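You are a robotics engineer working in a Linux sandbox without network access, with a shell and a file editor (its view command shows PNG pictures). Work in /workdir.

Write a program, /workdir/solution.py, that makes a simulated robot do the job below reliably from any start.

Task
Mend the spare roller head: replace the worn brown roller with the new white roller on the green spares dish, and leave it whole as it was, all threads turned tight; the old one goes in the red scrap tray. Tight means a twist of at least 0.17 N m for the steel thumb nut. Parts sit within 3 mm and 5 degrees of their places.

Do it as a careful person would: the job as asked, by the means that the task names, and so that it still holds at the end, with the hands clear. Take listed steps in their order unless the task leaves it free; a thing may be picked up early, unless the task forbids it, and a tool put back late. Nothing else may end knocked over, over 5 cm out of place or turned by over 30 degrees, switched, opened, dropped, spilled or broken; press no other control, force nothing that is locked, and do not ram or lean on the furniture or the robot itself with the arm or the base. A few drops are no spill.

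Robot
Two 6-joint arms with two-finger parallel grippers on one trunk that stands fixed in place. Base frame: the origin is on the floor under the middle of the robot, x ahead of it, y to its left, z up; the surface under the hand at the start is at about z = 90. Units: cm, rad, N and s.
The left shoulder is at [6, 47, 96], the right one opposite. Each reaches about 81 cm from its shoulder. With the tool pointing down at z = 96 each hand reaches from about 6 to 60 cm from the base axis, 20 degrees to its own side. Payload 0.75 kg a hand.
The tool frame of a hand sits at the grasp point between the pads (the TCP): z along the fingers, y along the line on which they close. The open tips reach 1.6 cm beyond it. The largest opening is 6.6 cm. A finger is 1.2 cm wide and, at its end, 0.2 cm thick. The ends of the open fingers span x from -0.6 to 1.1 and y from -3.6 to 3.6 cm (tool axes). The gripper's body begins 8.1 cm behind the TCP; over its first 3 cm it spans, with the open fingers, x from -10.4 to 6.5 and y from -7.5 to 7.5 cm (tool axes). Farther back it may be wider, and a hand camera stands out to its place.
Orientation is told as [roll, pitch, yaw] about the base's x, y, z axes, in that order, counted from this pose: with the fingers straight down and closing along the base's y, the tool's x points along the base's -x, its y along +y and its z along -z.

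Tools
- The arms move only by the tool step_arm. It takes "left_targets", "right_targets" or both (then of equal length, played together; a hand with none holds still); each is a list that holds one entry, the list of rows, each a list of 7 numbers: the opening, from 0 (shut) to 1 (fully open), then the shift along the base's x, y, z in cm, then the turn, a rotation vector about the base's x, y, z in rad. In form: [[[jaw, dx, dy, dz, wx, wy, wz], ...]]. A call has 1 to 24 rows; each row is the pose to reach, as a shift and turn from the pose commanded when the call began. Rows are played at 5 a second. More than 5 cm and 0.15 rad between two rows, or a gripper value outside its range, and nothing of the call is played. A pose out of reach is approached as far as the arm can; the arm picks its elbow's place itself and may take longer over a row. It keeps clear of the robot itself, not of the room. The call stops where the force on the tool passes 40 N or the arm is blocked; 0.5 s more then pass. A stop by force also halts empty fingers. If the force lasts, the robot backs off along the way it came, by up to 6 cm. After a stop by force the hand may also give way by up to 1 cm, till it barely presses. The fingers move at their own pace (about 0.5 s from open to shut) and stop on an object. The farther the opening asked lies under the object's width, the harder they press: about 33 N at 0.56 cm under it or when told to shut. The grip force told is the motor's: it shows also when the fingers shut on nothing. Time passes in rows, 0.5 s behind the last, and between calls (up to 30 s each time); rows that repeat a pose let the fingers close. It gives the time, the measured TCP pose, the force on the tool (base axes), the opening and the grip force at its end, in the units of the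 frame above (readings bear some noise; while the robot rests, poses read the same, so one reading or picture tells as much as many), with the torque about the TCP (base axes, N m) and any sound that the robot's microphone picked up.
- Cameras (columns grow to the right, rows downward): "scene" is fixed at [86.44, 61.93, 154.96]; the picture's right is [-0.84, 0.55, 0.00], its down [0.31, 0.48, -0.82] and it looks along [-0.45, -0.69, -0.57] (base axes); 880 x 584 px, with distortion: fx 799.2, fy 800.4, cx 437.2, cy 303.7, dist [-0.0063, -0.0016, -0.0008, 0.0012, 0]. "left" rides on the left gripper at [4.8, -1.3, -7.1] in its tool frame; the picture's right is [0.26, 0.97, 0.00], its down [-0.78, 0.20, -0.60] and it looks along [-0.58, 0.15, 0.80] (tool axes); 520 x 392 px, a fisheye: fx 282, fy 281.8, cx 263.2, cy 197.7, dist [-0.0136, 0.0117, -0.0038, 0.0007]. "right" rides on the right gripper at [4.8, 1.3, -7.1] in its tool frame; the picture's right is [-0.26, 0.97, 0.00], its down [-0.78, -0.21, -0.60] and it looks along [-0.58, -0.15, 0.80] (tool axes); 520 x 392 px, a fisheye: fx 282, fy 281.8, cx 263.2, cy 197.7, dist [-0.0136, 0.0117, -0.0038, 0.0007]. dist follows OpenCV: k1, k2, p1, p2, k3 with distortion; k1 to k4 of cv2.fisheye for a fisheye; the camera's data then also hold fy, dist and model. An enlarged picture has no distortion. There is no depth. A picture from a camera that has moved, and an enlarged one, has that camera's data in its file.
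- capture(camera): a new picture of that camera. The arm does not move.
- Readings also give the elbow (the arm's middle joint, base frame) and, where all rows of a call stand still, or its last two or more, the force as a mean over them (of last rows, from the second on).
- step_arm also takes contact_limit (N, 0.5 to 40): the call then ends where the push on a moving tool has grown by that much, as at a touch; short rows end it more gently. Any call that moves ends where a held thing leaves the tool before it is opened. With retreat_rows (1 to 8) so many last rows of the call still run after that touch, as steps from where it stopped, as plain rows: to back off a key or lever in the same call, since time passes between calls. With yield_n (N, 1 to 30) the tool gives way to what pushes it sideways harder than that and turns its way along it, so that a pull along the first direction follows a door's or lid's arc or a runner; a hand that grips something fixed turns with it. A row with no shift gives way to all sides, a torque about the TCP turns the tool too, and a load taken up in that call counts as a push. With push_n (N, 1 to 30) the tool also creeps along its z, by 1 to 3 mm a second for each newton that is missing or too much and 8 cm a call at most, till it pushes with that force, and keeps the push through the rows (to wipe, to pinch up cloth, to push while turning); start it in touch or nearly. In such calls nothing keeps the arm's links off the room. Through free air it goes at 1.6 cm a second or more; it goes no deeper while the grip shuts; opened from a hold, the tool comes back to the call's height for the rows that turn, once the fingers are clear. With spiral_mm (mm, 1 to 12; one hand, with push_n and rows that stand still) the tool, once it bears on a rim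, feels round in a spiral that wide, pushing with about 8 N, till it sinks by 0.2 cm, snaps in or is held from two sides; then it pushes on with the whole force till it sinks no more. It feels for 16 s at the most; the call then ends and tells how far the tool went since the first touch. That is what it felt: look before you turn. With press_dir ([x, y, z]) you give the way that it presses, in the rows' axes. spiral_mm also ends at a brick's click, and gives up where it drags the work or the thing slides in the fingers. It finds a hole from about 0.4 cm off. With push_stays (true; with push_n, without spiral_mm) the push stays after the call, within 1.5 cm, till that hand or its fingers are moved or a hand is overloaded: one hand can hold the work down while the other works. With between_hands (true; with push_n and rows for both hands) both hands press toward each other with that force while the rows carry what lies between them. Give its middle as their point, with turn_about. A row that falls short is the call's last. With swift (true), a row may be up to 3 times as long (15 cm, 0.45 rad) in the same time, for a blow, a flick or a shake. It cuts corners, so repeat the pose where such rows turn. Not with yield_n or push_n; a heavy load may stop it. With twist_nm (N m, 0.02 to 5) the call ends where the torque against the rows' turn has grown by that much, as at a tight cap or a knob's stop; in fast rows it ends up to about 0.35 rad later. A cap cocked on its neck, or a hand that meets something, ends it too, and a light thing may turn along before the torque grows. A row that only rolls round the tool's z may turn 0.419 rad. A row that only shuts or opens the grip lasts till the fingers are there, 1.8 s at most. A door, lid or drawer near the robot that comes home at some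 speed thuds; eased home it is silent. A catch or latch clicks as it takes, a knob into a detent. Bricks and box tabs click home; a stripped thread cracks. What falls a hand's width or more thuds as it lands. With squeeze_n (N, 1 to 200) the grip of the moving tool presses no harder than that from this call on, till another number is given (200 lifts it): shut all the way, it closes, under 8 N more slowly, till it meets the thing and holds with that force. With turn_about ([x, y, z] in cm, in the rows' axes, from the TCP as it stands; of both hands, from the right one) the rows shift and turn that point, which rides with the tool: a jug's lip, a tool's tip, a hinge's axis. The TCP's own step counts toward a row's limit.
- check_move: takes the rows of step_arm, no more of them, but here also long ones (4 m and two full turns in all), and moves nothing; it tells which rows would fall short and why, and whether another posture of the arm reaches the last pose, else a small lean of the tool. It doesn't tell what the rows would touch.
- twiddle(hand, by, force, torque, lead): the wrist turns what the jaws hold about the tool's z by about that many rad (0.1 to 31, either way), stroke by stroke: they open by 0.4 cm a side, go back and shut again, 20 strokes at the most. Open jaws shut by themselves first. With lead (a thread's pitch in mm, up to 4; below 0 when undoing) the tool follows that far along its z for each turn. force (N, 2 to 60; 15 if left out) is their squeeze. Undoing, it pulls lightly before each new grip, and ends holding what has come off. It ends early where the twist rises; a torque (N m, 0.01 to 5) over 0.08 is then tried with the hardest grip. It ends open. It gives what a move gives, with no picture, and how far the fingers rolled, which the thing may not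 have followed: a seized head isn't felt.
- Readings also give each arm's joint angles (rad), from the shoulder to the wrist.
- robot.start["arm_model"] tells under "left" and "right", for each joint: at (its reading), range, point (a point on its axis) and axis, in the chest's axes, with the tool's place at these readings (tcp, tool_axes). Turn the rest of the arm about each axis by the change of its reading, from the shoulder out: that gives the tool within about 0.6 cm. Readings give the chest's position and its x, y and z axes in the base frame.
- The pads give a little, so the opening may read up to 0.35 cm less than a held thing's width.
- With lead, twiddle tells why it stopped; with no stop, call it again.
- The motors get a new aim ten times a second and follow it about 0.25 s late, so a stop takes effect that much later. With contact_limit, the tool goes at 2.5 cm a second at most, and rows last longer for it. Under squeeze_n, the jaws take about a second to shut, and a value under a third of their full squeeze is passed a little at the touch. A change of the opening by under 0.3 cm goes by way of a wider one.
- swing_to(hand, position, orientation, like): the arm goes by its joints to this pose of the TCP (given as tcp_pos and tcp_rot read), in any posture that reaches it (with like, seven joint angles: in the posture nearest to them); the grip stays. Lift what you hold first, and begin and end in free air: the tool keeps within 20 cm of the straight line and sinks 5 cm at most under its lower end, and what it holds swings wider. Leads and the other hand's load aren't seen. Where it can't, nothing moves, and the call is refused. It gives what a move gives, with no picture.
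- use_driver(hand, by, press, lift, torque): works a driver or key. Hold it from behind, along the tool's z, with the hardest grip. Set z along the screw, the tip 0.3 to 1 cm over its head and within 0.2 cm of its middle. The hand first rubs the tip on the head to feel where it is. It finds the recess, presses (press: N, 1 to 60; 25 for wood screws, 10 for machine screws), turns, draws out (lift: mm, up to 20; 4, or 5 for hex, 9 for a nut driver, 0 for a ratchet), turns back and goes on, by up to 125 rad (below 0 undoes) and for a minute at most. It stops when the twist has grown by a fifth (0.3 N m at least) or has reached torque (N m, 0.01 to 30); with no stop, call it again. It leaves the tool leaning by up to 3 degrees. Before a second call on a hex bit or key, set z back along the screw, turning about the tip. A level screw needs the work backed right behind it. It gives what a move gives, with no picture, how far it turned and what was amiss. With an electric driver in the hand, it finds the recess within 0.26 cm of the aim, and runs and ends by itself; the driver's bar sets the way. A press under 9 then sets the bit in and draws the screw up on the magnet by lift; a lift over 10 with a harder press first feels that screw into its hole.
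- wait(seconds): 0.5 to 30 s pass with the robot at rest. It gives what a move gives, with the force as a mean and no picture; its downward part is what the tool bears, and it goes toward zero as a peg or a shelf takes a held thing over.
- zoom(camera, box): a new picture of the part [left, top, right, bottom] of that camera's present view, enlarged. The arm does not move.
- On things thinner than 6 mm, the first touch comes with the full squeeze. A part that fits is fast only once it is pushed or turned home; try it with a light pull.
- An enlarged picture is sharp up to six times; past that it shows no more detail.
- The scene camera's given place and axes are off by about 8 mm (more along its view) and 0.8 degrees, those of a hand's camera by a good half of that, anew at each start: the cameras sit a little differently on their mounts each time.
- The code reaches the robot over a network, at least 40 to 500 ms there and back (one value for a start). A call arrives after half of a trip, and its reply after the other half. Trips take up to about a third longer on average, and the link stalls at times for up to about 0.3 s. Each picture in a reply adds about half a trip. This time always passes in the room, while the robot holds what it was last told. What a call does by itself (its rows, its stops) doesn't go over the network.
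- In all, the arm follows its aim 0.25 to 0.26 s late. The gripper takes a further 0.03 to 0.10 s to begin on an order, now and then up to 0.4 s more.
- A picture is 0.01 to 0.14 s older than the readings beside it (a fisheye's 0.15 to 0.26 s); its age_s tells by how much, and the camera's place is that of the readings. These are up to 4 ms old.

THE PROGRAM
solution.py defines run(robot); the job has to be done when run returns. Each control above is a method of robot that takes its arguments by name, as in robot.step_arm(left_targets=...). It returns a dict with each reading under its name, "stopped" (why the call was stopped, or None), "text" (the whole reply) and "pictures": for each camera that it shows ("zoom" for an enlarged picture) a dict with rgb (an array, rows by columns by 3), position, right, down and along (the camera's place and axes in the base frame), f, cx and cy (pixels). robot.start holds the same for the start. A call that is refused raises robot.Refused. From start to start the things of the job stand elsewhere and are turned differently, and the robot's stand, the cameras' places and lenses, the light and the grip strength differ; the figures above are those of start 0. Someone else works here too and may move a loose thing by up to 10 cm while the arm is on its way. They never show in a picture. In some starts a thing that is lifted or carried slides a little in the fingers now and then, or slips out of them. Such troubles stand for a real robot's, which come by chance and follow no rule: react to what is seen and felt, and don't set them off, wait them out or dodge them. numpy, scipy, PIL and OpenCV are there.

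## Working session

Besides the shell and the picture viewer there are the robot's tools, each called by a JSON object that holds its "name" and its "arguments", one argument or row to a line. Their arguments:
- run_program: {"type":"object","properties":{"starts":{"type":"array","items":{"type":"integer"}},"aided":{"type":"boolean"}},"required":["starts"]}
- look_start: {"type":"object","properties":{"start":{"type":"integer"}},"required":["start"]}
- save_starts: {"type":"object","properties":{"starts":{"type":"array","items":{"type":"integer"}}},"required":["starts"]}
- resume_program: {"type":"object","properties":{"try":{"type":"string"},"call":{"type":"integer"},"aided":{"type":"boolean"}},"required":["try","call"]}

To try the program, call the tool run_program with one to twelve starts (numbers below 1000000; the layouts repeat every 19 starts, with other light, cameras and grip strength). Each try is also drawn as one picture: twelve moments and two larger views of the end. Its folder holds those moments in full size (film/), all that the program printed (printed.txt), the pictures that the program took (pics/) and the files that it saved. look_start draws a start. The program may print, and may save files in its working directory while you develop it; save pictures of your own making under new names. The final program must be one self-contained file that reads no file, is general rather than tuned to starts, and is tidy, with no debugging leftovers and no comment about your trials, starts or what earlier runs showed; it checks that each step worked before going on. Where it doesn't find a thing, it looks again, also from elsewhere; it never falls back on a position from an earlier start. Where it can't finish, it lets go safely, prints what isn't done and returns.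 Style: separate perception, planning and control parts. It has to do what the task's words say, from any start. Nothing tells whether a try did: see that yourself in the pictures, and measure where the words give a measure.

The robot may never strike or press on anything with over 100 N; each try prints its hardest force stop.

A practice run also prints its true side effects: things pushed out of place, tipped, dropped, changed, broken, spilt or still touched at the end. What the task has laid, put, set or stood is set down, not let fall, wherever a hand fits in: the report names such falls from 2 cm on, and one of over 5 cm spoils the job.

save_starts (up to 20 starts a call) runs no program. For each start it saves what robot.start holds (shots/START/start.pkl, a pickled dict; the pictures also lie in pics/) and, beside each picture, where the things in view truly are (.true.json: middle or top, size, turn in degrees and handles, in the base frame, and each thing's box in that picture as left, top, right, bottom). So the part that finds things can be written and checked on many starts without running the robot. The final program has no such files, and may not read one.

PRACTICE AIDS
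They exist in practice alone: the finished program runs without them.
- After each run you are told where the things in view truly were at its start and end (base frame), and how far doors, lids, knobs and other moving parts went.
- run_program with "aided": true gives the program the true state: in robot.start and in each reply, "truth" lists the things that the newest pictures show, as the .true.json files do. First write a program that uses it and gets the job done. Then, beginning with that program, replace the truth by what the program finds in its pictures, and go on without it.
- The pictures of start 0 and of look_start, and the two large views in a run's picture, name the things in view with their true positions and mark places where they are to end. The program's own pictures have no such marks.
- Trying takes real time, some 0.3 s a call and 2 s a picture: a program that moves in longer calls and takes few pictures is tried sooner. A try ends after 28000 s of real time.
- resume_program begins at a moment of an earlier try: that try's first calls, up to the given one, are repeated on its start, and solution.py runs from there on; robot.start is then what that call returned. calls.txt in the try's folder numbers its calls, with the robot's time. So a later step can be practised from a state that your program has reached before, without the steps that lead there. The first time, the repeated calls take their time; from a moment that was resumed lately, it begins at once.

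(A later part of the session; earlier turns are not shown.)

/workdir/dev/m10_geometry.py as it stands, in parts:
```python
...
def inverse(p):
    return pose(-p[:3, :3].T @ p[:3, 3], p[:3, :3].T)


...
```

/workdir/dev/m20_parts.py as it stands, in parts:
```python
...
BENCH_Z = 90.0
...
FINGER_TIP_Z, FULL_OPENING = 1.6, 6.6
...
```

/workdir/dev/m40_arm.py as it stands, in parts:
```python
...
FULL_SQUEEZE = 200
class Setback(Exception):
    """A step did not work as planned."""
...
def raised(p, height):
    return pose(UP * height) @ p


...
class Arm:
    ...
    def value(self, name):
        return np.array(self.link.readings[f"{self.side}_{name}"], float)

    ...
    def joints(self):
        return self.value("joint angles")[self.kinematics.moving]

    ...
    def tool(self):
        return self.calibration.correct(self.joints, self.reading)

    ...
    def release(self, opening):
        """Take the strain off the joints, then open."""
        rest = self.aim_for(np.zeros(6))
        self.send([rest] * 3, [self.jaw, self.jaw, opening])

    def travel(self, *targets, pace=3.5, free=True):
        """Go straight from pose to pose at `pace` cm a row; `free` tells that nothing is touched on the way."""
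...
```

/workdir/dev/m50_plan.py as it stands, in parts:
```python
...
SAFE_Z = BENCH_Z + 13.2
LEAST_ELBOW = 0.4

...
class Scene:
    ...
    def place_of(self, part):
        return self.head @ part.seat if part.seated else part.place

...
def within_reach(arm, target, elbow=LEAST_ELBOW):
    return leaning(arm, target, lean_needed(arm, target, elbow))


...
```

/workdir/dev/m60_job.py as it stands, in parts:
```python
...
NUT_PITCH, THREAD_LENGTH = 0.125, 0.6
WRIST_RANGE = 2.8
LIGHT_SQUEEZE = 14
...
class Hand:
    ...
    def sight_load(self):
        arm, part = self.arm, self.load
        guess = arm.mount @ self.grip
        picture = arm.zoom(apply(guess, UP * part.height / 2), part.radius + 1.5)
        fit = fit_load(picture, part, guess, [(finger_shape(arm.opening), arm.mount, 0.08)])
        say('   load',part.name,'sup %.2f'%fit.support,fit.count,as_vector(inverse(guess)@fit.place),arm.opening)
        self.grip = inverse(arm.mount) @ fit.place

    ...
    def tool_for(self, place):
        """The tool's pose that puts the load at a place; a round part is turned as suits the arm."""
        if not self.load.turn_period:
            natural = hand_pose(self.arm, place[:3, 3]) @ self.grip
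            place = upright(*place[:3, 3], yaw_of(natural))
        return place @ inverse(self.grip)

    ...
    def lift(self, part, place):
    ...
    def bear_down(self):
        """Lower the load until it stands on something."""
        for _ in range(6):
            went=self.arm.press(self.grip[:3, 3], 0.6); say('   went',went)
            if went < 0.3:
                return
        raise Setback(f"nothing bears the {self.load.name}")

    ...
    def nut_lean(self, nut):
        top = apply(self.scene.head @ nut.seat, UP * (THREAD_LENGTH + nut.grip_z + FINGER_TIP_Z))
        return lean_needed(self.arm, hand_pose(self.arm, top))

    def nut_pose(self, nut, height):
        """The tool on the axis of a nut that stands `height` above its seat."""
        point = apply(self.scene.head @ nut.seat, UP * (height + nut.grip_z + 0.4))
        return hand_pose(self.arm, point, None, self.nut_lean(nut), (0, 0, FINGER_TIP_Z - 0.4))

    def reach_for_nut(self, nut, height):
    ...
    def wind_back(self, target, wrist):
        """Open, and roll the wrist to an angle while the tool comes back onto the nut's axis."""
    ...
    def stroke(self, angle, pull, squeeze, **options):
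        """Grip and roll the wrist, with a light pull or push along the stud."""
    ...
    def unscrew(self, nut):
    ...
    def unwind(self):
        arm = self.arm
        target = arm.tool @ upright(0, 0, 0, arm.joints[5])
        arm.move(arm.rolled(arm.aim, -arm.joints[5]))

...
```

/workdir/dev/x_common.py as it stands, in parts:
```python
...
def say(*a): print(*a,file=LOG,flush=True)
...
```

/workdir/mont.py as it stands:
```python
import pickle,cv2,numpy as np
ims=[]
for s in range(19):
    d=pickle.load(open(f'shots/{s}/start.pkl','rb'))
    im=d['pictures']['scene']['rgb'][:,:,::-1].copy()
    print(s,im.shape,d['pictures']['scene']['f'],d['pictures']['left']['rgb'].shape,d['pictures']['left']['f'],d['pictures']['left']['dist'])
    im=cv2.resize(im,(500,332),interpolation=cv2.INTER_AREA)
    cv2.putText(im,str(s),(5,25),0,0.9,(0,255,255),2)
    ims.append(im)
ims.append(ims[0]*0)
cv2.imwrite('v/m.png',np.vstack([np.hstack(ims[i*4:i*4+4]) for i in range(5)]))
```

```bash
cd /workdir/dev; cat m60_job.py x_common.py x8.py build.sh
```

```text
# ======================================================================================
# Control: one hand's work with the parts
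# ======================================================================================

PAD_X = 0.3
NUT_PITCH, THREAD_LENGTH = 0.125, 0.6
WRIST_RANGE = 2.8
LIGHT_SQUEEZE = 14
TIGHTENING_TWIST, LEAST_TWIST = 0.27, 0.2


class Hand:
    """An arm with its camera; `grip` is the pose of the held part in the tool's frame."""

    def __init__(self, link, side, scene):
        self.arm, self.scene = Arm(link, side), scene
        self.load = self.grip = None

    # ---- looking ----

    def in_front(self, *also):
        """What may hide things from this hand's camera."""
        arm = self.arm
        load = [(self.load.shape(), arm.mount @ self.grip, 0.1)] if self.load else []
        return [(finger_shape(arm.opening), arm.mount, 0.1), *load, *also]

    def calibrate_mount(self):
        arm = self.arm
        picture = arm.zoom(np.array([0, 0, 10.0]), 6.0)
        fit = fit_fingers(picture, inverse(picture.place) @ arm.reading)
        say('mount',arm.side,fit.support)
        if fit.support > 0.9:
            arm.mount = fit.place
        return fit.support > 0.9

    def sight_head(self):
        arm, scene = self.arm, self.scene
        guess = inverse(arm.camera) @ scene.head
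        fit = fit_head(arm.capture(), scene.head_solids(), guess, apply(inverse(scene.head), arm.tool[:3, 3]),
                       self.in_front())
        if fit is None:
            raise Setback("the roller head is not where it was")
        e=pose_error(scene.head @ inverse(fit.place) @ arm.mount,arm.tool); say('   head sup %.2f'%fit.support,e[:3],np.degrees(e[3:]))
        if scene.head_touched:
            seen = arm.camera @ fit.place
            scene.head, scene.head_touched = upright(*seen[:2, 3], BENCH_Z, yaw_of(seen)), False
        tool_in_head = inverse(fit.place) @ arm.mount
        carry = adjoint(inverse(tool_in_head))
        arm.calibration.learn(arm.joints, arm.reading, scene.head @ tool_in_head, carry @ fit.covariance @ carry.T)

    def sight_part(self, part, doubt=1.0):
        arm = self.arm
        guess = inverse(arm.camera) @ part.place
        picture = arm.zoom(apply(guess, UP * part.height / 2), part.radius + 1.5 + doubt)
        head = (self.scene.head_solids(), inverse(arm.camera) @ self.scene.head, 0.1)
        fit = fit_part(picture, part, guess, doubt, self.in_front(head))
        say('   part',part.name,'sup %.2f'%fit.support,fit.count,as_vector(inverse(guess)@fit.place))
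        if fit.support < 0.4:
            raise Setback(f"the {part.name} is not where it was")
        seen = arm.camera @ fit.place
        part.place = upright(*seen[:3, 3], yaw_of(seen))

    def sight_load(self):
        arm, part = self.arm, self.load
        guess = arm.mount @ self.grip
        picture = arm.zoom(apply(guess, UP * part.height / 2), part.radius + 1.5)
        fit = fit_load(picture, part, guess, [(finger_shape(arm.opening), arm.mount, 0.08)])
        say('   load',part.name,'sup %.2f'%fit.support,fit.count,as_vector(inverse(guess)@fit.place),arm.opening)
        self.grip = inverse(arm.mount) @ fit.place

    # ---- moving ----

    def go(self, target):
        """Up, across and down."""
        arm = self.arm
        route = [overhead(arm, target), target] if target[2, 3] < SAFE_Z - 0.3 else [target]
        if np.linalg.norm((target - arm.tool)[:2, 3]) < 1.5:
            route = [target]
        elif arm.tool[2, 3] < SAFE_Z - 0.5:
            route.insert(0, overhead(arm, arm.tool))
        if not arm.aim_known:
            arm.travel(within_reach(arm, raised(arm.tool, 2.0)), free=False)
            arm.swing(arm.aim)
        arm.travel(*route)

    def tool_for(self, place):
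        """The tool's pose that puts the load at a place; a round part is turned as suits the arm."""
        if not self.load.turn_period:
            natural = hand_pose(self.arm, place[:3, 3]) @ self.grip
            place = upright(*place[:3, 3], yaw_of(natural))
        return place @ inverse(self.grip)

    def grasp_pose(self, part, lean):
        arm, place = self.arm, self.scene.place_of(part)
        point, yaw = apply(place, UP * part.grip_z), None
        if part is self.scene.cover:
            yaw = bearing(arm, point) + wrap(yaw_of(place) + np.pi / 2 - bearing(arm, point), np.pi)
        tool_point = (0.05 if part in self.scene.nuts else PAD_X, 0, FINGER_TIP_Z)
        return hand_pose(arm, point, yaw, lean, tool_point)

    def take(self, part, lean=0.0):
        arm, scene = self.arm, self.scene
        arm.jaw = min(part.width + 1.8, FULL_OPENING)
        self.go(within_reach(arm, raised(self.grasp_pose(part, lean), part.height + 1.0)))
        if part.seated:
            self.sight_head()
        else:
            self.sight_part(part)
        target = self.grasp_pose(part, lean)
        arm.settle(raised(target, part.height + 0.5), across=0.3, height=0.8, tries=2)
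        arm.travel(target, pace=1.0)
        say('   settle',arm.settle(target, (0, 0, FINGER_TIP_Z), across=0.15))
        arm.grip()
        say('   gripped',part.name,arm.opening,arm.value('grasp_force'))
        if abs(arm.opening - part.width + 0.1) > 0.3:
            arm.release(min(part.width + 1.8, FULL_OPENING))
            raise Setback(f"the fingers missed the {part.name}")
        self.lift(part, scene.place_of(part))

    def lift(self, part, place):
        arm, scene = self.arm, self.scene
        self.load, self.grip = part, inverse(arm.tool) @ place
        if part is scene.cover:
            self.grip[1, 3] = 0
        rise = BENCH_Z + part.entry + 0.8 - place[2, 3] if part.seated else 1.0
        scene.head_touched |= part.seated
        part.seated, part.place = False, None
        z=arm.tool[2,3]
        arm.travel(within_reach(arm, raised(arm.tool, rise), 0.3), pace=0.5, free=False)
        say('   lifted',arm.tool[2,3]-z,'of',rise,arm.value('contact_force'))
        self.sight_load()

    def bear_down(self):
        """Lower the load until it stands on something."""
        for _ in range(6):
            went=self.arm.press(self.grip[:3, 3], 0.6); say('   went',went)
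            if went < 0.3:
                return
        raise Setback(f"nothing bears the {self.load.name}")

    def let_go(self):
        arm, part = self.arm, self.load
        seen = arm.tool @ self.grip
        part.place = upright(*seen[:3, 3], yaw_of(seen))
        self.load = None
        arm.release(min(part.width + 1.2, FULL_OPENING))
        arm.travel(within_reach(arm, raised(arm.tool, part.height + 0.8)), pace=1.0)

    def set_down(self, place):
        self.go(within_reach(self.arm, self.tool_for(raised(place, 1.5))))
        self.arm.travel(self.tool_for(raised(place, 0.3)), pace=0.7)
        self.bear_down()
        self.let_go()

    def height_on_head(self):
        return apply(self.arm.tool, self.grip[:3, 3])[2] - BENCH_Z

    def slip_on(self):
        """Find the pins or studs with the load's holes."""
        arm, scene, part = self.arm, self.scene, self.load
        for attempt in range(12):
            if attempt % 3 == 0:
                above = raised(scene.head @ part.seat, part.entry + 1.2 - part.seat[2, 3])
                self.go(within_reach(arm, self.tool_for(above), 0.3))
                self.sight_load()
                self.sight_head()
            entry = raised(scene.head @ part.seat, part.entry - part.seat[2, 3])
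            point = self.grip[:3, 3]
            left=arm.settle(self.tool_for(raised(entry, 0.3)), point, across=0.08, height=0.15, yaw=0.008)
            a=as_vector(inverse(entry)@arm.tool@self.grip)
            arm.feel_around(point, entry[:3, 3] - UP * 0.4, 0.3 + 0.03 * attempt)
            say('   hover',a,'felt',as_vector(inverse(entry)@arm.tool@self.grip))
            scene.head_touched = True
            if self.height_on_head() < part.entry - 0.2:
                return
            arm.steer(arm.fine_change(UP * 0.3, point), free=False)
        raise Setback(f"the {part.name} does not go on")

    def fit_on(self):
        arm, part = self.arm, self.load
        self.slip_on()
        for _ in range(5):
            point, gap = self.grip[:3, 3], self.height_on_head() - part.seat[2, 3]
            say('   gap',gap,arm.value('contact_force'))
            if gap < 0.15:
                break
            arm.travel(raised(arm.tool, -min(gap, 1.0)), pace=0.4, free=False)
            if self.height_on_head() - part.seat[2, 3] > max(gap - 0.4, 0.15):
                say('   stuck',self.height_on_head() - part.seat[2, 3])
                arm.feel_around(point, apply(arm.tool, point) - UP * 0.5, 0.35)
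        self.bear_down()
        say('   gap',self.height_on_head() - part.seat[2, 3])
        self.let_go()
        part.seated = True

    # ---- thumb nuts ----

    def nut_lean(self, nut):
        top = apply(self.scene.head @ nut.seat, UP * (THREAD_LENGTH + nut.grip_z + FINGER_TIP_Z))
        return lean_needed(self.arm, hand_pose(self.arm, top))

    def nut_pose(self, nut, height):
        """The tool on the axis of a nut that stands `height` above its seat."""
        point = apply(self.scene.head @ nut.seat, UP * (height + nut.grip_z + 0.4))
        return hand_pose(self.arm, point, None, self.nut_lean(nut), (0, 0, FINGER_TIP_Z - 0.4))

    def reach_for_nut(self, nut, height):
        arm = self.arm
        arm.jaw = nut.width + 1.5
        self.go(within_reach(arm, raised(self.nut_pose(nut, height), 2.3)))
        self.sight_head()
        arm.travel(self.nut_pose(nut, height), pace=1.0)
        say('   settle',arm.settle(self.nut_pose(nut, height), (0, 0, FINGER_TIP_Z), across=0.15))
        self.scene.head_touched = True

    def wind_back(self, target, wrist):
        """Open, and roll the wrist to an angle while the tool comes back onto the nut's axis."""
        arm = self.arm
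        spun = target @ upright(0, 0, 0, yaw_of(inverse(target) @ arm.tool))
        rest, end = arm.aim_for(np.zeros(6)), arm.aim_for(arm.correction(spun, (0, 0, FINGER_TIP_Z)))
        aims = [rest, rest, end, *arm.rolled(end, wrist - arm.joints[5])]
        arm.move(aims, [arm.jaw] + [3.5] * (len(aims) - 1))
        spun = target @ upright(0, 0, 0, yaw_of(inverse(target) @ arm.tool))
        e=pose_error(spun@pose((0,0,1.6)),arm.tool@pose((0,0,1.6)))
        arm.settle(spun, (0, 0, FINGER_TIP_Z), across=0.2, height=0.22, yaw=1.0, tries=2)
        say('   back',e[:3],np.degrees(e[3:5]),arm.joints[2])

    def stroke(self, angle, pull, squeeze, **options):
        """Grip and roll the wrist, with a light pull or push along the stud."""
        arm = self.arm
        end = arm.aim_for(arm.fine_change(UP * pull))
        aims = [arm.aim, end, *arm.rolled(end, angle)]
        a=arm.tool
        s=arm.send(aims, [0.0] * len(aims), squeeze_n=squeeze, **options)
        say('   stroke',(arm.tool-a)[:3,3],arm.opening,arm.value('contact_force'),arm.value('torque'),s)
        return s

    def unscrew(self, nut):
        arm, height = self.arm, 0.0
        say('lean',self.nut_lean(nut))
        self.reach_for_nut(nut, height)
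        for count in range(12):
            self.wind_back(self.nut_pose(nut, height), -WRIST_RANGE)
            before = arm.tool[2, 3]
            if count == 0:
                self.stroke(0.8, 0.0, FULL_SQUEEZE)
            self.stroke(WRIST_RANGE - arm.joints[5], 0.6, LIGHT_SQUEEZE)
            rise = arm.tool[2, 3] - before
            if rise > 0.35:
                arm.grip()
                self.lift(nut, raised(self.scene.head @ nut.seat, height + rise))
                self.unwind()
                return
            height = min(height + NUT_PITCH * WRIST_RANGE / np.pi, THREAD_LENGTH)
        raise Setback("a thumb nut does not come off")

    def unwind(self):
        arm = self.arm
        target = arm.tool @ upright(0, 0, 0, arm.joints[5])
        arm.move(arm.rolled(arm.aim, -arm.joints[5]))

    def screw_on(self, nut):
        arm, height = self.arm, THREAD_LENGTH
        self.slip_on()
        say('   went',arm.press(self.grip[:3, 3], 0.4),self.height_on_head())
        self.load, nut.seated = None, True
        self.stroke(-WRIST_RANGE - arm.joints[5], -0.3, LIGHT_SQUEEZE)
        for _ in range(10):
            self.wind_back(self.nut_pose(nut, height), WRIST_RANGE)
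            if self.stroke(-2 * WRIST_RANGE, -0.3, LIGHT_SQUEEZE, twist_nm=0.12):
                break
            height = max(height - NUT_PITCH * WRIST_RANGE / np.pi, 0.0)
        arm.release(nut.width + 1.5)
        self.unwind()

    def tighten(self, nut):
        arm = self.arm
        for twist in (TIGHTENING_TWIST, TIGHTENING_TWIST, LEAST_TWIST, LEAST_TWIST):
            self.reach_for_nut(nut, 0.0)
            arm.grip()
            j=arm.joints[5]
            stopped = arm.send(arm.rolled(arm.aim, -0.8, 0.1), twist_nm=twist)
            say('   tighten',twist,arm.joints[5]-j,stopped,arm.value('torque'),arm.value('grasp_force'))
            arm.release(nut.width + 1.5)
            if stopped and "torque" in stopped:
                return
        raise Setback("a thumb nut does not get tight")

import pickle,time,traceback
LOG=open('log.txt','w'); np.set_printoptions(precision=3,suppress=True,linewidth=200)
T0=time.time()
def say(*a): print(*a,file=LOG,flush=True)
def truth(r,name): return [t for t in r.get('truth',[]) if t['name']==name and 'centre' in t]
def down(p,yaw=0,lean=0): return pose(p,turn(UP*yaw)@turn([0,-lean,0])@TOOL_DOWN)
def extra(r): return [l for l in r['text'].split('\n') if not l.startswith(('left','right','chest','time'))]
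def szoom(link,p,hw=50):
    sc=Picture(link.robot.start['pictures']['scene']); u,v=sc.project(apply(inverse(sc.place),p)); link.call('zoom',camera='scene',box=[int(b) for b in (u-hw,v-hw,u+hw,v+hw)])
_call=Link.call
TRUE={}
def _counted(self,name,**a):
    self.n=getattr(self,'n',0)+1
    r=_call(self,name,**a)
    for t in r.get('truth',[]):
        if 'centre' in t and any(k in t['name'] for k in('roller','nut','cover','plate','tray')): TRUE.setdefault(self.n,[]).append(t)
    if 'sound' in r.get('text','') or 'heard' in r.get('text',''): say('   SOUND',extra(r))
    return r
Link.call=_counted
def tr(*names):
    if TRUE:
        n=max(TRUE); say('   truth#%d'%n,[(t['name'].split()[-1],t['centre'],t['yaw'],t['tilt']) for t in TRUE[n] if any(k in t['name'] for k in names)])
class _P(pickle.Pickler):
    def persistent_id(self,o):
        if callable(o) and getattr(o,'__module__',0)==__name__ and globals().get(getattr(o,'__name__',''),0) is o: return 'C'+o.__name__
        if o is ROBOT[0]: return 'R'
class _U(pickle.Unpickler):
    def persistent_load(self,p): return ROBOT[0] if p=='R' else globals()[p[1:]]
ROBOT=[None]
def checkpoint(link,name,obj):
    ROBOT[0]=link.robot; r=link.readings
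    link.readings={k:v for k,v in r.items() if k!='pictures'}
    with open('ck_%s.pkl'%name,'wb') as f: _P(f).dump(obj)
    say('CHECKPOINT',name,'call',link.n,'t',r['time_s'],'real %.0f'%(time.time()-T0))
def restore(robot,path):
    ROBOT[0]=robot
    return _U(open('/workdir/runs/'+path,'rb')).load()
RESUME=None
def run(robot):
    if RESUME:
        link,scene,L,R,first=restore(robot,RESUME); link.readings=robot.start
    else:
        link=Link(robot); scene=Scene(); L=Hand(link,'left',scene); R=Hand(link,'right',scene); first=0
        H=truth(robot.start,'spare roller head')[0]['centre']; scene.head=W=upright(H[0],H[1],90)
        N=[t['centre'] for t in truth(robot.start,'white roller') if t['centre'][2]<93][0]; scene.new.place=upright(N[0],N[1],90)
        scene.old=scene.rollers[0]; scene.new.seat=scene.old.seat
        R.arm.swing(down([28,-35,115])); L.arm.swing(down(apply(W,[-3,18,11])))
        L.calibrate_mount()
        L.arm.travel(down(apply(W,[-4,2,15]),-.5)); L.sight_head()
    W=scene.head; A,B=scene.nuts
    def spot(x,y): return upright(*apply(W,[x,y,0]))
    def off(p,x,y): L.take(p); L.set_down(spot(x,y))
    def nut_off(n,x,y): L.unscrew(n); L.set_down(spot(x,y))
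    def on(p):
        pl=p.place; L.take(p,lean_needed(L.arm,hand_pose(L.arm,pl[:3,3]+UP*3.5))); L.fit_on()
    def nut_on(n): L.take(n,L.nut_lean(n)); L.screw_on(n)
    steps=[lambda:nut_off(A,-4,12),lambda:nut_off(B,3,12),lambda:off(scene.cover,5,24),lambda:off(scene.plate,-4,19),lambda:off(scene.old,-4,26),
           lambda:on(scene.new),lambda:on(scene.plate),lambda:on(scene.cover),lambda:nut_on(B),lambda:L.tighten(B),lambda:nut_on(A),lambda:L.tighten(A)]
    for i in range(first,len(steps)):
        try: steps[i]()
        except Setback as e: say('SETBACK',e); return
        except Exception: say(traceback.format_exc()); return
        link.call('capture',camera='scene'); tr('nut','head','plate','roller')
        checkpoint(link,str(i+1),(link,scene,L,R,i+1))
    L.go(down(apply(W,[-4,2,18]),-.5))
#!/bin/bash
# build.sh [extra.py]: concatenates the modules (and an experiment) into solution.py
cd /workdir/dev; cat m[0-9]*.py $1 > ../solution.py; python3 -m py_compile ../solution.py && echo built
```

```bash
cd /workdir; cat runs/019_start6/log.txt; echo ------; cat runs/019_start4/log.txt; cat dev/dbg.py dev/mont.py; ls runs
```

```text
mount left 0.9924747752316141
   head sup 0.54 [0.094 0.059 0.049] [ 0.893  0.237 -0.932]
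lean 0.0
   head sup 0.54 [ 0.095  0.065 -0.042] [ 0.291  0.055 -0.306]
   settle 0.09854441646264644
   back [-0.079  0.011 -0.19 ] [ 0.31 -0.54] 1.138
   stroke [0.063 0.039 0.02 ] 2.34 [-5.7  5.3 -5. ] [-0.13 -0.13 -0.05] None
   stroke [-0.061 -0.143  0.11 ] 2.35 [ 1.7 -2.8 -6.4] [-0.04 -0.2  -0.04] None
   back [-0.04   0.025  0.008] [-0.249 -0.879] 1.127
   stroke [ 0.002 -0.064  0.159] 2.39 [ 3.6 -2.5 -1.8] [ 0.03 -0.01 -0.09] None
   back [-0.084  0.03  -0.23 ] [-0.134 -0.74 ] 1.117
   stroke [ 0.043 -0.024  0.05 ] 2.4 [-0.5 -0.6 -9.8] [-0.07 -0.06 -0.07] None
   back [-0.043  0.032 -0.18 ] [-0.347 -1.143] 1.107
   stroke [-0.008 -0.014  0.15 ] 2.36 [ 3.  -2.6 -3.4] [ 0.05  0.06 -0.08] None
   back [-0.212  0.075  0.061] [-0.657 -1.152] 1.094
   stroke [0.012 0.047 0.189] 2.41 [-1.4  0.1 -6.1] [-0.05 -0.04 -0.08] None
   back [-0.05   0.048 -0.006] [-0.195  0.09 ] 1.129
   stroke [-0.008  0.026  0.12 ] 2.46 [-2.7  1.7 -8.6] [-0.01 -0.06 -0.05] None
   back [-0.214  0.167 -0.15 ] [0.071 0.286] 1.11
   stroke [ 0.053 -0.055  0.397] 2.39 [ 2.1 -1.7  0.2] [ 0.07  0.1  -0.01] None
   lifted 1.0471656736488626 of 0.8027946730444881 [-4.1  4.  -2.6]
   load thumb nut sup 0.63 147 [ 0.134 -0.127 -0.028 -0.039 -0.004 -0.   ] 2.32
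   went 0.37763353324329785
   went 0.00942653557294193
   truth#39 [('roller', [53.4, 11.9, 91.1], 167.0, 0), ('roller', [44.1, 8.2, 94.7], -90.0, 0), ('roller', [44.1, 11.8, 94.7], -90.0, 0), ('plate', [43.0, 10.0, 96.8], -90.0, 0), ('cover', [43.0, 10.0, 97.0], -90.0, 0), ('nut', [39.1, 22.0, 90.8], -171.0, 0), ('nut', [43.0, 4.8, 98.2], -90.0, 0), ('roller', [40.9, 10.0, 94.7], -90.0, 0), ('head', [43.0, 10.0, 94.2], -90.0, 0)]
CHECKPOINT 1 call 39 t 86.3 real 247
lean 0.08
   head sup 0.49 [0.03  0.025 0.075] [-0.428 -0.001 -0.068]
   settle 0.06429937615319822
   back [ 0.014 -0.035 -0.22 ] [-0.033 -0.106] 0.642
   stroke [-0.048 -0.08   0.02 ] 2.41 [ 0.7 -1.  -2.4] [ 0.46  0.06 -0.04] None
   stroke [0.042 0.053 0.31 ] 2.4 [-3.3  3.8 -8.4] [-0.09 -0.02 -0.01] None
   back [-0.058 -0.053 -0.02 ] [-0.331 -0.077] 0.63
   stroke [-0.058 -0.115  0.387] 2.42 [ 7.6 -6.5  2. ] [ 0.13  0.05 -0.07] None
   lifted 0.02472237792277099 of 1.3013749685281937 [ -6.9   7.9 -13.8]
   load thumb nut sup 0.54 161 [ 0.058 -0.156 -0.148  0.01  -0.004 -0.   ] 2.42
SETBACK the left arm was stopped in row 13 (left hand): the force on the tool passed its limit at 40 N (the readings are from after the stop); the commanded pose is now the measured one
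------
mount left 0.9824211494089558
   head sup 0.58 [-0.294  0.183  0.429] [-2.854  2.872  1.597]
lean 0.0
   head sup 0.53 [ 0.066 -0.05  -0.094] [ 0.433  0.209 -0.272]
   settle 0.10759731776571355
   back [-0.026  0.048 -0.07 ] [ 0.395 -0.171] 1.121
   stroke [ 0.003 -0.029  0.002] 2.36 [-0.3 -1.1 -0.9] [-0.01 -0.13 -0.05] None
   stroke [-0.006  0.03   0.155] 2.43 [ 1.8 -3.3 -4.4] [ 0.   -0.17 -0.08] None
   back [-0.006 -0.087  0.031] [ 0.514 -0.182] 1.131
   stroke [ 0.026 -0.128  0.138] 2.36 [ 7.1 -8.5 -3.5] [ 0.05 -0.07 -0.06] None
   back [-0.085 -0.075  0.036] [ 0.913 -0.066] 1.134
   stroke [-0.04  -0.033  0.218] 2.42 [ 2.2 -2.7 -6.8] [-0.01 -0.08 -0.06] None
   back [-0.204 -0.007  0.019] [ 0.096 -0.103] 1.103
   stroke [0.068 0.104 0.182] 2.47 [ 3.1 -5.3 -0.6] [ 0.02 -0.13 -0.07] None
   back [ 0.03  -0.09   0.025] [ 0.677 -0.72 ] 1.115
   stroke [ 0.059 -0.107  0.219] 2.4 [ 3.5 -6.6 -2.1] [ 0.01 -0.14 -0.07] None
   back [-0.296  0.041  0.059] [-0.071  0.306] 1.096
   stroke [-0.065 -0.022  0.118] 2.4 [ 2.6 -4.4 -1.8] [ 0.08 -0.09 -0.1 ] None
   back [-0.16   0.01   0.067] [0.214 0.08 ] 1.103
   stroke [-0.053  0.075  0.506] 2.38 [-0.4 -0.7 -2.5] [-0.08 -0.02 -0.03] None
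   lifted 0.7210211326261913 of 0.6942708343995179 [-2.3  2.4 -2.2]
   load thumb nut sup 0.66 152 [ 0.148  0.024 -0.065  0.01   0.008 -0.   ] 2.32
   went 0.2006271522816263
   truth#37 [('roller', [49.3, 10.4, 91.1], 84.0, 0), ('plate', [38.0, 5.0, 96.8], -90.0, 0), ('cover', [38.0, 5.0, 97.0], -90.0, 0), ('nut', [34.3, 16.8, 90.8], 179.0, 0), ('nut', [38.0, -0.2, 98.2], -90.0, 0), ('roller', [35.9, 5.0, 94.7], -90.0, 0), ('head', [38.0, 5.0, 94.2], -90.0, 0)]
CHECKPOINT 1 call 37 t 86.3 real 235
lean 0.15
   head sup 0.59 [0.076 0.066 0.043] [-0.519 -0.214  0.237]
   settle 0.21206733768825534
   back [ 0.028 -0.064  0.187] [ 0.152 -0.32 ] 0.686
   stroke [-0.08  -0.171  0.032] 2.45 [ 2.9 -5.3  0.6] [ 0.5   0.05 -0.06] None
   stroke [0.146 0.059 0.362] 2.42 [ 2.5 -3.7 -2.8] [ 0.04  0.02 -0.04] None
   lifted 0.028458295649514298 of 1.405972026370165 [ -4.4   6.8 -15.2]
   load thumb nut sup 0.62 156 [ 0.085 -0.114 -0.184  0.009 -0.017  0.   ] 2.32
SETBACK the left arm was stopped in row 14 (left hand): the force on the tool passed its limit at 55 N (the readings are from after the stop); the commanded pose is now the measured one
import json,glob,pickle,sys,os
for f in sorted(glob.glob('/workdir/dev/m[0-9]*.py')): exec(compile(open(f).read(),f,'exec'))
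def loadpic(path):
    d=json.load(open(path[:-4]+'.json')); d['rgb']=cv2.imread(path)[:,:,::-1]; return Picture(d)
def overlay(pic,items,scale=2,spacing=0.08):
    im=cv2.resize(pic.rgb[:,:,::-1],None,fx=scale,fy=scale,interpolation=cv2.INTER_CUBIC).copy()
    cols=[(0,0,255),(0,255,0),(255,0,255),(255,128,0),(0,255,255)]
    for k,(solids,place,others) in enumerate(items):
        p,t,g=visible_edges(solids,place,others,spacing)
        px=pic.project(apply(place,p)); px=px[pic.contains(px,0)]
        q=np.round((px+.5)*scale-.5).astype(int)
        q=q[(q[:,0]<im.shape[1])&(q[:,1]<im.shape[0])]
        im[q[:,1],q[:,0]]=cols[k%5]
        if scale>=2:
            q=q[(q[:,0]<im.shape[1]-1)&(q[:,1]<im.shape[0]-1)]
            im[q[:,1]+1,q[:,0]]=cols[k%5]; im[q[:,1],q[:,0]+1]=cols[k%5]; im[q[:,1]+1,q[:,0]+1]=cols[k%5]
    return im
def grid(ims,n,w=None):
    if w: ims=[cv2.resize(i,(w,int(i.shape[0]*w/i.shape[1])),interpolation=cv2.INTER_AREA) for i in ims]
    W=max(i.shape[1] for i in ims); ims=list(ims)
    while len(ims)%n: ims.append(ims[0]*0)
    rows=[]
    for i in range(0,len(ims),n):
        H=max(x.shape[0] for x in ims[i:i+n])
        rows.append(np.hstack([np.pad(x,((0,H-x.shape[0]),(0,W-x.shape[1]),(0,0))) for x in ims[i:i+n]]))
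    return np.vstack(rows)
np.set_printoptions(precision=3,suppress=True,linewidth=160)
import sys,cv2,numpy as np
# mont.py out ncols width files...
out,n,w=sys.argv[1],int(sys.argv[2]),int(sys.argv[3])
ims=[]
for f in sys.argv[4:]:
    im=cv2.imread(f); h=int(im.shape[0]*w/im.shape[1]); im=cv2.resize(im,(w,h),interpolation=cv2.INTER_AREA if w<im.shape[1] else cv2.INTER_CUBIC)
    cv2.putText(im,f.split('/')[-1][:-4],(3,14),0,0.5,(0,255,255),1); ims.append(im)
while len(ims)%n: ims.append(ims[0]*0)
rows=[]
for i in range(0,len(ims),n):
    H=max(x.shape[0] for x in ims[i:i+n])
    rows.append(np.hstack([np.pad(x,((0,H-x.shape[0]),(0,0),(0,0))) for x in ims[i:i+n]]))
cv2.imwrite(out,np.vstack(rows))
002_start1
003_start0
004_start9
005_start1
005_start13
005_start6
006_start4
007_start4
008_start4
009_start6
010_start6
011_start6
012_start6
013_start6
014_start6
015_start6
016_start6
017_start6
018_start6
019_start4
019_start6
```

View /workdir/start0/pics/000_scene.png

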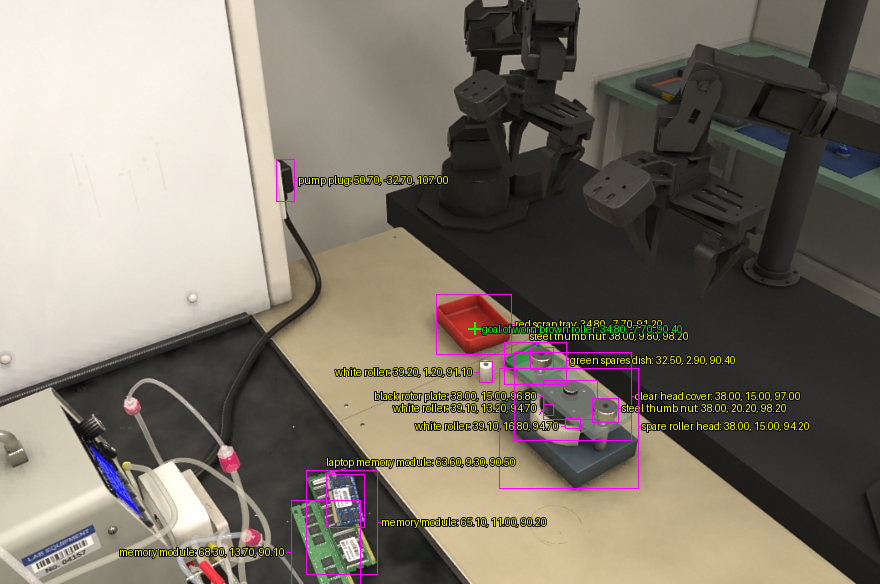

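```bash
cd /workdir/dev; python3 - <<'EOF'
import re
s=open('m60_job.py').read()
a=s.index("    def lift(self, part, place):"); b=s.index("    def bear_down(self):")
s=s[:a]+'''    def lift(self, part, place):
        """Raise the gripped part clear of its pins or studs; if it is held back, let go and tell so."""
        arm, scene = self.arm, self.scene
        grip, start = inverse(arm.tool) @ place, arm.tool
        if part is scene.cover:
            grip[1, 3] = 0
        scene.head_touched |= part.seated
        rise = BENCH_Z + part.entry + 0.8 - place[2, 3] if part.seated else 1.0
        for _ in range(3):
            before = arm.tool[2, 3]
            arm.travel(within_reach(arm, raised(start, min(before - start[2, 3] + 1.2, rise)), 0.25), pace=0.5, free=False)
            say('   lifted',(arm.tool-start)[:3,3],'of',rise,arm.value('contact_force'),arm.opening)
            if arm.tool[2, 3] - start[2, 3] > rise - 0.4:
                self.load, self.grip = part, grip
                part.seated, part.place = False, None
                self.sight_load()
                return True
            if arm.tool[2, 3] - before < 0.3:
                break
        arm.travel(start, pace=0.5, free=False)
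        arm.release(min(part.width + 1.2, FULL_OPENING))
        return False

'''+s[b:]
s=s.replace("        self.lift(part, scene.place_of(part))\n","        if not self.lift(part, scene.place_of(part)):\n            raise Setback(f\"the {part.name} does not lift\")\n")
a=s.index("    def unscrew(self, nut):"); b=s.index("    def unwind(self):")
s=s[:a]+'''    def unscrew(self, nut):
        arm, height = self.arm, 0.0
        say('lean',self.nut_lean(nut))
        self.reach_for_nut(nut, height)
        for count in range(14):
            self.wind_back(self.nut_pose(nut, height), -WRIST_RANGE)
            if count == 0:
                self.stroke(0.8, 0.0, FULL_SQUEEZE)
            self.stroke(WRIST_RANGE - arm.joints[5], 0.2, LIGHT_SQUEEZE)
            height = min(height + NUT_PITCH * WRIST_RANGE / np.pi, THREAD_LENGTH)
            if count >= 6:
                self.wind_back(self.nut_pose(nut, height), 0.0)
                arm.grip()
                if self.lift(nut, raised(self.scene.head @ nut.seat, height)):
                    return
        raise Setback("a thumb nut does not come off")

'''+s[b:]
open('m60_job.py','w').write(s)
s=open('m50_plan.py').read()
s=s.replace("LEAST_ELBOW = 0.4","LEAST_ELBOW = 0.33")
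open('m50_plan.py','w').write(s)
s=open('m60_job.py').read()
s=s.replace("self.tool_for(above), 0.3)","self.tool_for(above), 0.25)")
open('m60_job.py','w').write(s)
EOF
./build.sh "x_common.py x8.py"
```

```text
built
```

{"name": "run_program", "arguments": {
  "starts": [0,4,6,13],
  "aided": true
}}

```text
start 0: the program ran to its end; ended at 191 s after 85 calls; force stops 0; side effects: none; picture: runs/020_start0/film.png
truly, at the start (base frame, cm): white roller middle [39.2, 1.2, 91.1], turned -51.0 degrees; white roller middle [39.1, 13.2, 94.7], turned -90.0 degrees; white roller middle [39.1, 16.8, 94.7], turned -90.0 degrees; black rotor plate middle [38.0, 15.0, 96.8], turned -90.0 degrees; clear head cover middle [38.0, 15.0, 97.0], turned -90.0 degrees; steel thumb nut middle [38.0, 20.2, 98.2], turned -90.0 degrees; steel thumb nut middle [38.0, 9.8, 98.2], turned -90.0 degrees; worn brown roller middle [35.9, 15.0, 94.7], turned -90.0 degrees; red scrap tray top [34.8, -7.7, 90.4], turned -96.0 degrees; red scrap tray middle [34.8, -7.7, 91.2], turned -96.0 degrees; spare roller head middle [38.0, 15.0, 94.2], turned -90.0 degrees; green spares dish middle [32.5, 2.9, 90.4], turned -85.0 degrees; pump plug middle [50.7, -32.7, 107.0], turned -90.0 degrees; laptop memory module middle [63.6, 9.3, 90.5], turned 72.0 degrees; memory module middle [65.1, 11.0, 90.2], turned -99.0 degrees; memory module middle [68.3, 13.7, 90.1], turned -99.0 degrees
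truly, at the end (base frame, cm): white roller middle [39.2, 1.2, 91.1], turned -51.0 degrees; white roller middle [39.0, 13.2, 94.7], turned -90.0 degrees; white roller middle [39.0, 16.8, 94.7], turned -90.0 degrees; black rotor plate middle [38.0, 15.0, 96.8], turned -90.0 degrees; clear head cover middle [38.5, 14.9, 98.5], turned -90.0 degrees; steel thumb nut middle [34.0, 26.9, 90.8], turned -12.0 degrees; steel thumb nut middle [41.0, 27.1, 90.8], turned -14.0 degrees; red scrap tray top [34.8, -7.7, 90.4], turned -96.0 degrees; spare roller head middle [38.0, 15.0, 94.2], turned -90.0 degrees; green spares dish middle [32.5, 2.9, 90.4], turned -85.0 degrees; pump plug middle [50.7, -32.7, 107.0], turned -90.0 degrees; red scrap tray middle [34.8, -7.7, 91.2], turned -96.0 degrees; laptop memory module middle [63.6, 9.3, 90.5], turned 72.0 degrees; memory module middle [65.1, 11.0, 90.2], turned -99.0 degrees; memory module middle [68.3, 13.7, 90.1], turned -99.0 degrees; thin PTFE tubing middle [73.2, 22.3, 97.2]

start 4: the program ran to its end; ended at 234 s after 116 calls; force stops 0; side effects: none; picture: runs/020_start4/film.png
truly, at the start (base frame, cm): white roller middle [49.3, 10.4, 91.1], turned 84.0 degrees; black rotor plate middle [38.0, 5.0, 96.8], turned -90.0 degrees; clear head cover middle [38.0, 5.0, 97.0], turned -90.0 degrees; steel thumb nut middle [38.0, 10.2, 98.2], turned -90.0 degrees; steel thumb nut middle [38.0, -0.2, 98.2], turned -90.0 degrees; worn brown roller middle [35.9, 5.0, 94.7], turned -90.0 degrees; red scrap tray top [37.4, -17.9, 90.4], turned -90.0 degrees; green spares dish middle [37.0, -7.7, 90.4], turned -101.0 degrees; spare roller head middle [38.0, 5.0, 94.2], turned -90.0 degrees;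 red scrap tray middle [37.4, -17.9, 91.2], turned -90.0 degrees; pump plug middle [50.7, -42.7, 107.0], turned -90.0 degrees; laptop memory module middle [63.6, -0.7, 90.5], turned 72.0 degrees; memory module middle [65.1, 1.0, 90.2], turned -99.0 degrees
truly, at the end (base frame, cm): white roller middle [49.3, 10.4, 91.1], turned 84.0 degrees; white roller middle [38.9, 3.2, 94.7], turned -91.0 degrees; white roller middle [38.9, 6.8, 94.7], turned -91.0 degrees; black rotor plate middle [34.0, 23.9, 91.0], turned -92.0 degrees; clear head cover middle [42.8, 29.1, 90.4], turned -90.0 degrees; steel thumb nut middle [34.3, 16.7, 90.8], turned -16.0 degrees; steel thumb nut middle [43.8, 23.2, 92.0], turned -11.0 degrees; worn brown roller middle [35.7, 5.1, 94.7], turned -91.0 degrees; red scrap tray top [37.4, -17.9, 90.4], turned -90.0 degrees; spare roller head middle [37.9, 5.0, 94.2], turned -91.0 degrees; green spares dish middle [37.0, -7.7, 90.4], turned -101.0 degrees; red scrap tray middle [37.4, -17.9, 91.2], turned -90.0 degrees; pump plug middle [50.7, -42.7, 107.0], turned -90.0 degrees; laptop memory module middle [63.6, -0.7, 90.5], turned 72.0 degrees; memory module middle [65.1, 1.0, 90.2], turned -99.0 degrees; memory module middle [68.3, 3.6, 90.1], turned -99.0 degrees

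start 6: the program ran to its end; ended at 223 s after 108 calls; force stops 0; side effects: none; picture: runs/020_start6/film.png
truly, at the start (base frame, cm): white roller middle [53.4, 11.9, 91.1], turned 167.0 degrees; white roller middle [44.1, 8.2, 94.7], turned -90.0 degrees; white roller middle [44.1, 11.8, 94.7], turned -90.0 degrees; black rotor plate middle [43.0, 10.0, 96.8], turned -90.0 degrees; clear head cover middle [43.0, 10.0, 97.0], turned -90.0 degrees; steel thumb nut middle [43.0, 15.2, 98.2], turned -90.0 degrees; steel thumb nut middle [43.0, 4.8, 98.2], turned -90.0 degrees; worn brown roller middle [40.9, 10.0, 94.7], turned -90.0 degrees; red scrap tray top [49.3, -10.1, 90.4], turned -101.0 degrees; green spares dish middle [39.6, -6.2, 90.4], turned -84.0 degrees; spare roller head middle [43.0, 10.0, 94.2], turned -90.0 degrees; red scrap tray middle [49.3, -10.1, 91.2], turned -101.0 degrees; pump plug middle [55.7, -37.7, 107.0], turned -90.0 degrees
truly, at the end (base frame, cm): white roller middle [53.4, 11.9, 91.1], turned 167.0 degrees; white roller middle [43.9, 7.1, 94.7], turned -85.0 degrees; white roller middle [43.6, 10.7, 94.7], turned -85.0 degrees; black rotor plate middle [42.8, 8.8, 96.8], turned -85.0 degrees; clear head cover middle [42.8, 8.8, 97.0], turned -85.0 degrees; steel thumb nut middle [39.1, 22.1, 90.8], turned -14.0 degrees; steel thumb nut middle [43.2, 3.6, 98.8], turned -142.0 degrees; worn brown roller middle [40.7, 8.6, 94.7], turned -85.0 degrees; red scrap tray top [49.3, -10.1, 90.4], turned -101.0 degrees; spare roller head middle [42.7, 8.8, 94.2], turned -85.0 degrees; green spares dish middle [39.6, -6.2, 90.4], turned -84.0 degrees; red scrap tray middle [49.3, -10.1, 91.2], turned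 -101.0 degrees; laptop memory module middle [68.6, 4.3, 90.5], turned 72.0 degrees; pump plug middle [55.7, -37.7, 107.0], turned -90.0 degrees; memory module middle [70.1, 6.0, 90.2], turned -99.0 degrees; memory module middle [73.3, 8.7, 90.1], turned -99.0 degrees

start 13: the program ran to its end; ended at 329 s after 136 calls; force stops 0; side effects: ph roller1 is still touched; picture: runs/020_start13/film.png
truly, at the start (base frame, cm): white roller middle [35.1, -0.3, 91.1], turned -5.0 degrees; white roller middle [39.1, 11.8, 94.7], turned -90.0 degrees; black rotor plate middle [38.0, 10.0, 96.8], turned -90.0 degrees; clear head cover middle [38.0, 10.0, 97.0], turned -90.0 degrees; steel thumb nut middle [38.0, 15.2, 98.2], turned -90.0 degrees; steel thumb nut middle [38.0, 4.8, 98.2], turned -90.0 degrees; worn brown roller middle [35.9, 10.0, 94.7], turned -90.0 degrees; red scrap tray top [43.3, -12.4, 90.4], turned -75.0 degrees; green spares dish middle [33.3, -7.0, 90.4], turned -89.0 degrees; spare roller head middle [38.0, 10.0, 94.2], turned -90.0 degrees; red scrap tray middle [43.3, -12.4, 91.2], turned -75.0 degrees; pump plug middle [50.7, -37.7, 107.0], turned -90.0 degrees; laptop memory module middle [63.6, 4.3, 90.5], turned 72.0 degrees; memory module middle [65.1, 6.0, 90.2], turned -99.0 degrees; memory module middle [68.3, 8.7, 90.1], turned -99.0 degrees; flow cell middle [71.8, 22.2, 94.3], turned -112.0 degrees
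truly, at the end (base frame, cm): white roller middle [36.0, 10.0, 98.0], turned 3.0 degrees; white roller middle [39.1, 8.2, 94.7], turned -90.0 degrees; white roller middle [39.1, 11.8, 94.7], turned -90.0 degrees; black rotor plate middle [34.3, 28.9, 91.0], turned -91.0 degrees; clear head cover middle [43.2, 34.0, 90.4], turned -90.0 degrees; steel thumb nut middle [34.1, 22.0, 90.8], turned -7.0 degrees; steel thumb nut middle [41.1, 22.1, 90.8], turned 8.0 degrees; worn brown roller middle [34.1, 36.1, 91.1], turned -60.0 degrees; red scrap tray top [43.3, -12.4, 90.4], turned -75.0 degrees; spare roller head middle [38.0, 10.0, 94.2], turned -90.0 degrees; green spares dish middle [33.3, -7.0, 90.4], turned -89.0 degrees; pump plug middle [50.7, -37.7, 107.0], turned -90.0 degrees; red scrap tray middle [43.3, -12.4, 91.2], turned -75.0 degrees; laptop memory module middle [63.6, 4.3, 90.5], turned 72.0 degrees; memory module middle [65.1, 6.0, 90.2], turned -99.0 degrees; memory module middle [68.3, 8.7, 90.1], turned -99.0 degrees
```

```bash
cd /workdir; for s in 0 13; do echo "== $s"; grep -v -E "^   (back|stroke|truth)" runs/020_start$s/log.txt | cut -c1-170; done
```

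```text
== 0
mount left 0.9781083126530863
   head sup 0.59 [-0.011  0.31   0.15 ] [-0.211  2.477  0.434]
lean 0.0
   head sup 0.60 [ 0.017  0.079 -0.075] [-0.293 -0.361 -0.432]
   settle 0.11919813820204933
   lifted [-0.041 -0.01   1.142] of 1.2000000000000028 [-0.9  0.  -2.4] 2.36
   load thumb nut sup 0.59 164 [-0.065  0.039  0.082 -0.007  0.04   0.   ] 2.36
   went 0.21698650391610386
CHECKPOINT 1 call 34 t 83.5 real 249
lean 0.0
   head sup 0.53 [ 0.018 -0.078 -0.011] [ 0.086 -0.436  0.165]
   settle 0.15089494228853464
   lifted [-0.059  0.062  0.982] of 1.2000000000000028 [-1.8  3.9 -2.8] 2.34
   load thumb nut sup 0.63 163 [-0.007  0.011  0.049 -0.003  0.032  0.   ] 2.34
   went 0.16902921107889313
CHECKPOINT 2 call 76 t 175.9 real 392
   head sup 0.46 [-0.002  0.044 -0.019] [-0.208  0.489  0.057]
   settle 0.0836347133249932
   gripped cover 5.31 33.1
   lifted [-0.033  0.089  0.782] of 2.700000000000003 [-0.5  0.1 -2.9] 5.31
   lifted [-0.002 -0.011  1.634] of 2.700000000000003 [-0.6  0.7 -2.5] 5.31
   lifted [ 0.019 -0.021  2.274] of 2.700000000000003 [-0.6 -0.1 -3.8] 5.31
SETBACK the cover does not lift
== 13
mount left 0.9816574849270918
   head sup 0.58 [-0.031 -0.166 -0.057] [-0.01   0.262 -2.573]
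lean 0.0
   head sup 0.57 [-0.014  0.122 -0.046] [-0.467 -0.121 -0.219]
   settle 0.10939601707771789
   lifted [ 0.024 -0.09   1.41 ] of 1.2000000000000028 [-2.6  2.6 -2.3] 2.39
   load thumb nut sup 0.57 164 [ 0.026  0.053  0.046  0.037  0.013 -0.   ] 2.39
   went 0.29095226746632363
CHECKPOINT 1 call 36 t 104.3 real 273
lean 0.0
   head sup 0.51 [ 0.008  0.    -0.024] [ 0.091 -0.231  0.253]
   settle 0.12085241662883642
   lifted [ 0.023 -0.034  1.451] of 1.2000000000000028 [-6.   6.3 -3.3] 2.33
   load thumb nut sup 0.60 154 [ 0.009  0.03   0.029 -0.025 -0.014  0.   ] 2.33
   went 0.5001807368187343
   went 0.010464983008930062
CHECKPOINT 2 call 65 t 198.3 real 420
   head sup 0.49 [-0.01  -0.031 -0.087] [ 0.119  0.305 -0.201]
   settle 0.09431380588016457
   gripped cover 5.31 33.1
   lifted [ 0.103 -0.022  1.13 ] of 2.700000000000003 [-2.5  1.6 -3.2] 5.31
   lifted [ 0.104 -0.046  2.3  ] of 2.700000000000003 [-1.   0.1 -2.2] 5.31
   lifted [0.087 0.004 2.58 ] of 2.700000000000003 [-0.3  1.4 -2.7] 5.31
   load cover sup 0.50 720 [ 0.01   0.013  0.019 -0.013  0.004  0.008] 5.31
   went 0.40098266737483357
   went 0.04041317359940422
CHECKPOINT 3 call 83 t 232.0 real 469
   head sup 0.72 [-0.002 -0.015  0.046] [ 0.107 -0.279  0.189]
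   settle 0.18257559203675988
   gripped rotor plate 1.43 33.4
   lifted [0.023 0.026 1.04 ] of 1.2999999999999972 [-2.5  2.5 -1.9] 1.43
   load rotor plate sup 0.68 389 [ 0.029 -0.044 -0.049 -0.001  0.     0.007] 1.43
   went 0.40979891941056223
   went 6.787915958739177e-05
CHECKPOINT 4 call 101 t 264.2 real 506
   head sup 0.69 [ 0.039 -0.019  0.054] [0.088 0.508 0.088]
   settle 0.08419311270607245
   gripped roller 1.46 33.0
   lifted [-0.    -0.043  1.03 ] of 3.5 [-1.2  1.3 -2.4] 1.46
   lifted [ 0.004 -0.042  2.07 ] of 3.5 [ 0.3 -0.7 -3.4] 1.46
   lifted [-0.006 -0.024  3.121] of 3.5 [-0.3 -0.9 -1.5] 1.46
   load roller sup 0.66 102 [ 0.109 -0.068 -0.133 -0.012 -0.015 -0.   ] 1.46
   went 0.45739708287193537
   went -0.0005970873225891182
CHECKPOINT 5 call 117 t 295.3 real 557
   part new roller sup 0.79 173 [-0.069  0.002 -0.063  0.     0.002 -0.   ]
   settle 0.435970699200192
   gripped new roller 1.47 32.8
   lifted [-0.027  0.05   0.68 ] of 1.0 [-2.4  3.4 -1.8] 1.47
   load new roller sup 0.68 116 [ 0.038 -0.006  0.02  -0.026  0.009 -0.   ] 1.47
   load new roller sup 0.63 114 [-0.003 -0.002  0.001 -0.    -0.001 -0.   ] 1.45
   head sup 0.70 [0.035 0.019 0.01 ] [0.039 0.459 0.066]
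Traceback (most recent call last):
  File "solution.py", line 1193, in run
    try: steps[i]()
         ~~~~~~~~^^
  File "solution.py", line 1191, in <lambda>
    lambda:on(scene.new),lambda:on(scene.plate),lambda:on(scene.cover),lambda:nut_on(B),lambda:L.tighten(B),lambda:nut_on(A),lambda:L.tighten(A)]
           ~~^^^^^^^^^^^
  File "solution.py", line 1188, in on
    pl=p.place; L.take(p,lean_needed(L.arm,hand_pose(L.arm,pl[:3,3]+UP*3.5))); L.fit_on()
                                                                               ~~~~~~~~^^
  File "solution.py", line 1028, in fit_on
    self.slip_on()
    ~~~~~~~~~~~~^^
  File "solution.py", line 1018, in slip_on
    arm.feel_around(point, entry[:3, 3] - UP * 0.4, 0.3 + 0.03 * attempt)
    ~~~~~~~~~~~~~~~^^^^^^^^^^^^^^^^^^^^^^^^^^^^^^^^^^^^^^^^^^^^^^^^^^^^^^
  File "solution.py", line 749, in feel_around
    offsets = [0, 0, *turns, *(turns[-1] * (0.6j, -0.4, -0.2j, 0))]
                               ~~~~~~~~~~^~~~~~~~~~~~~~~~~~~~~~~~
TypeError: can't multiply sequence by non-int of type 'numpy.complex128'
```

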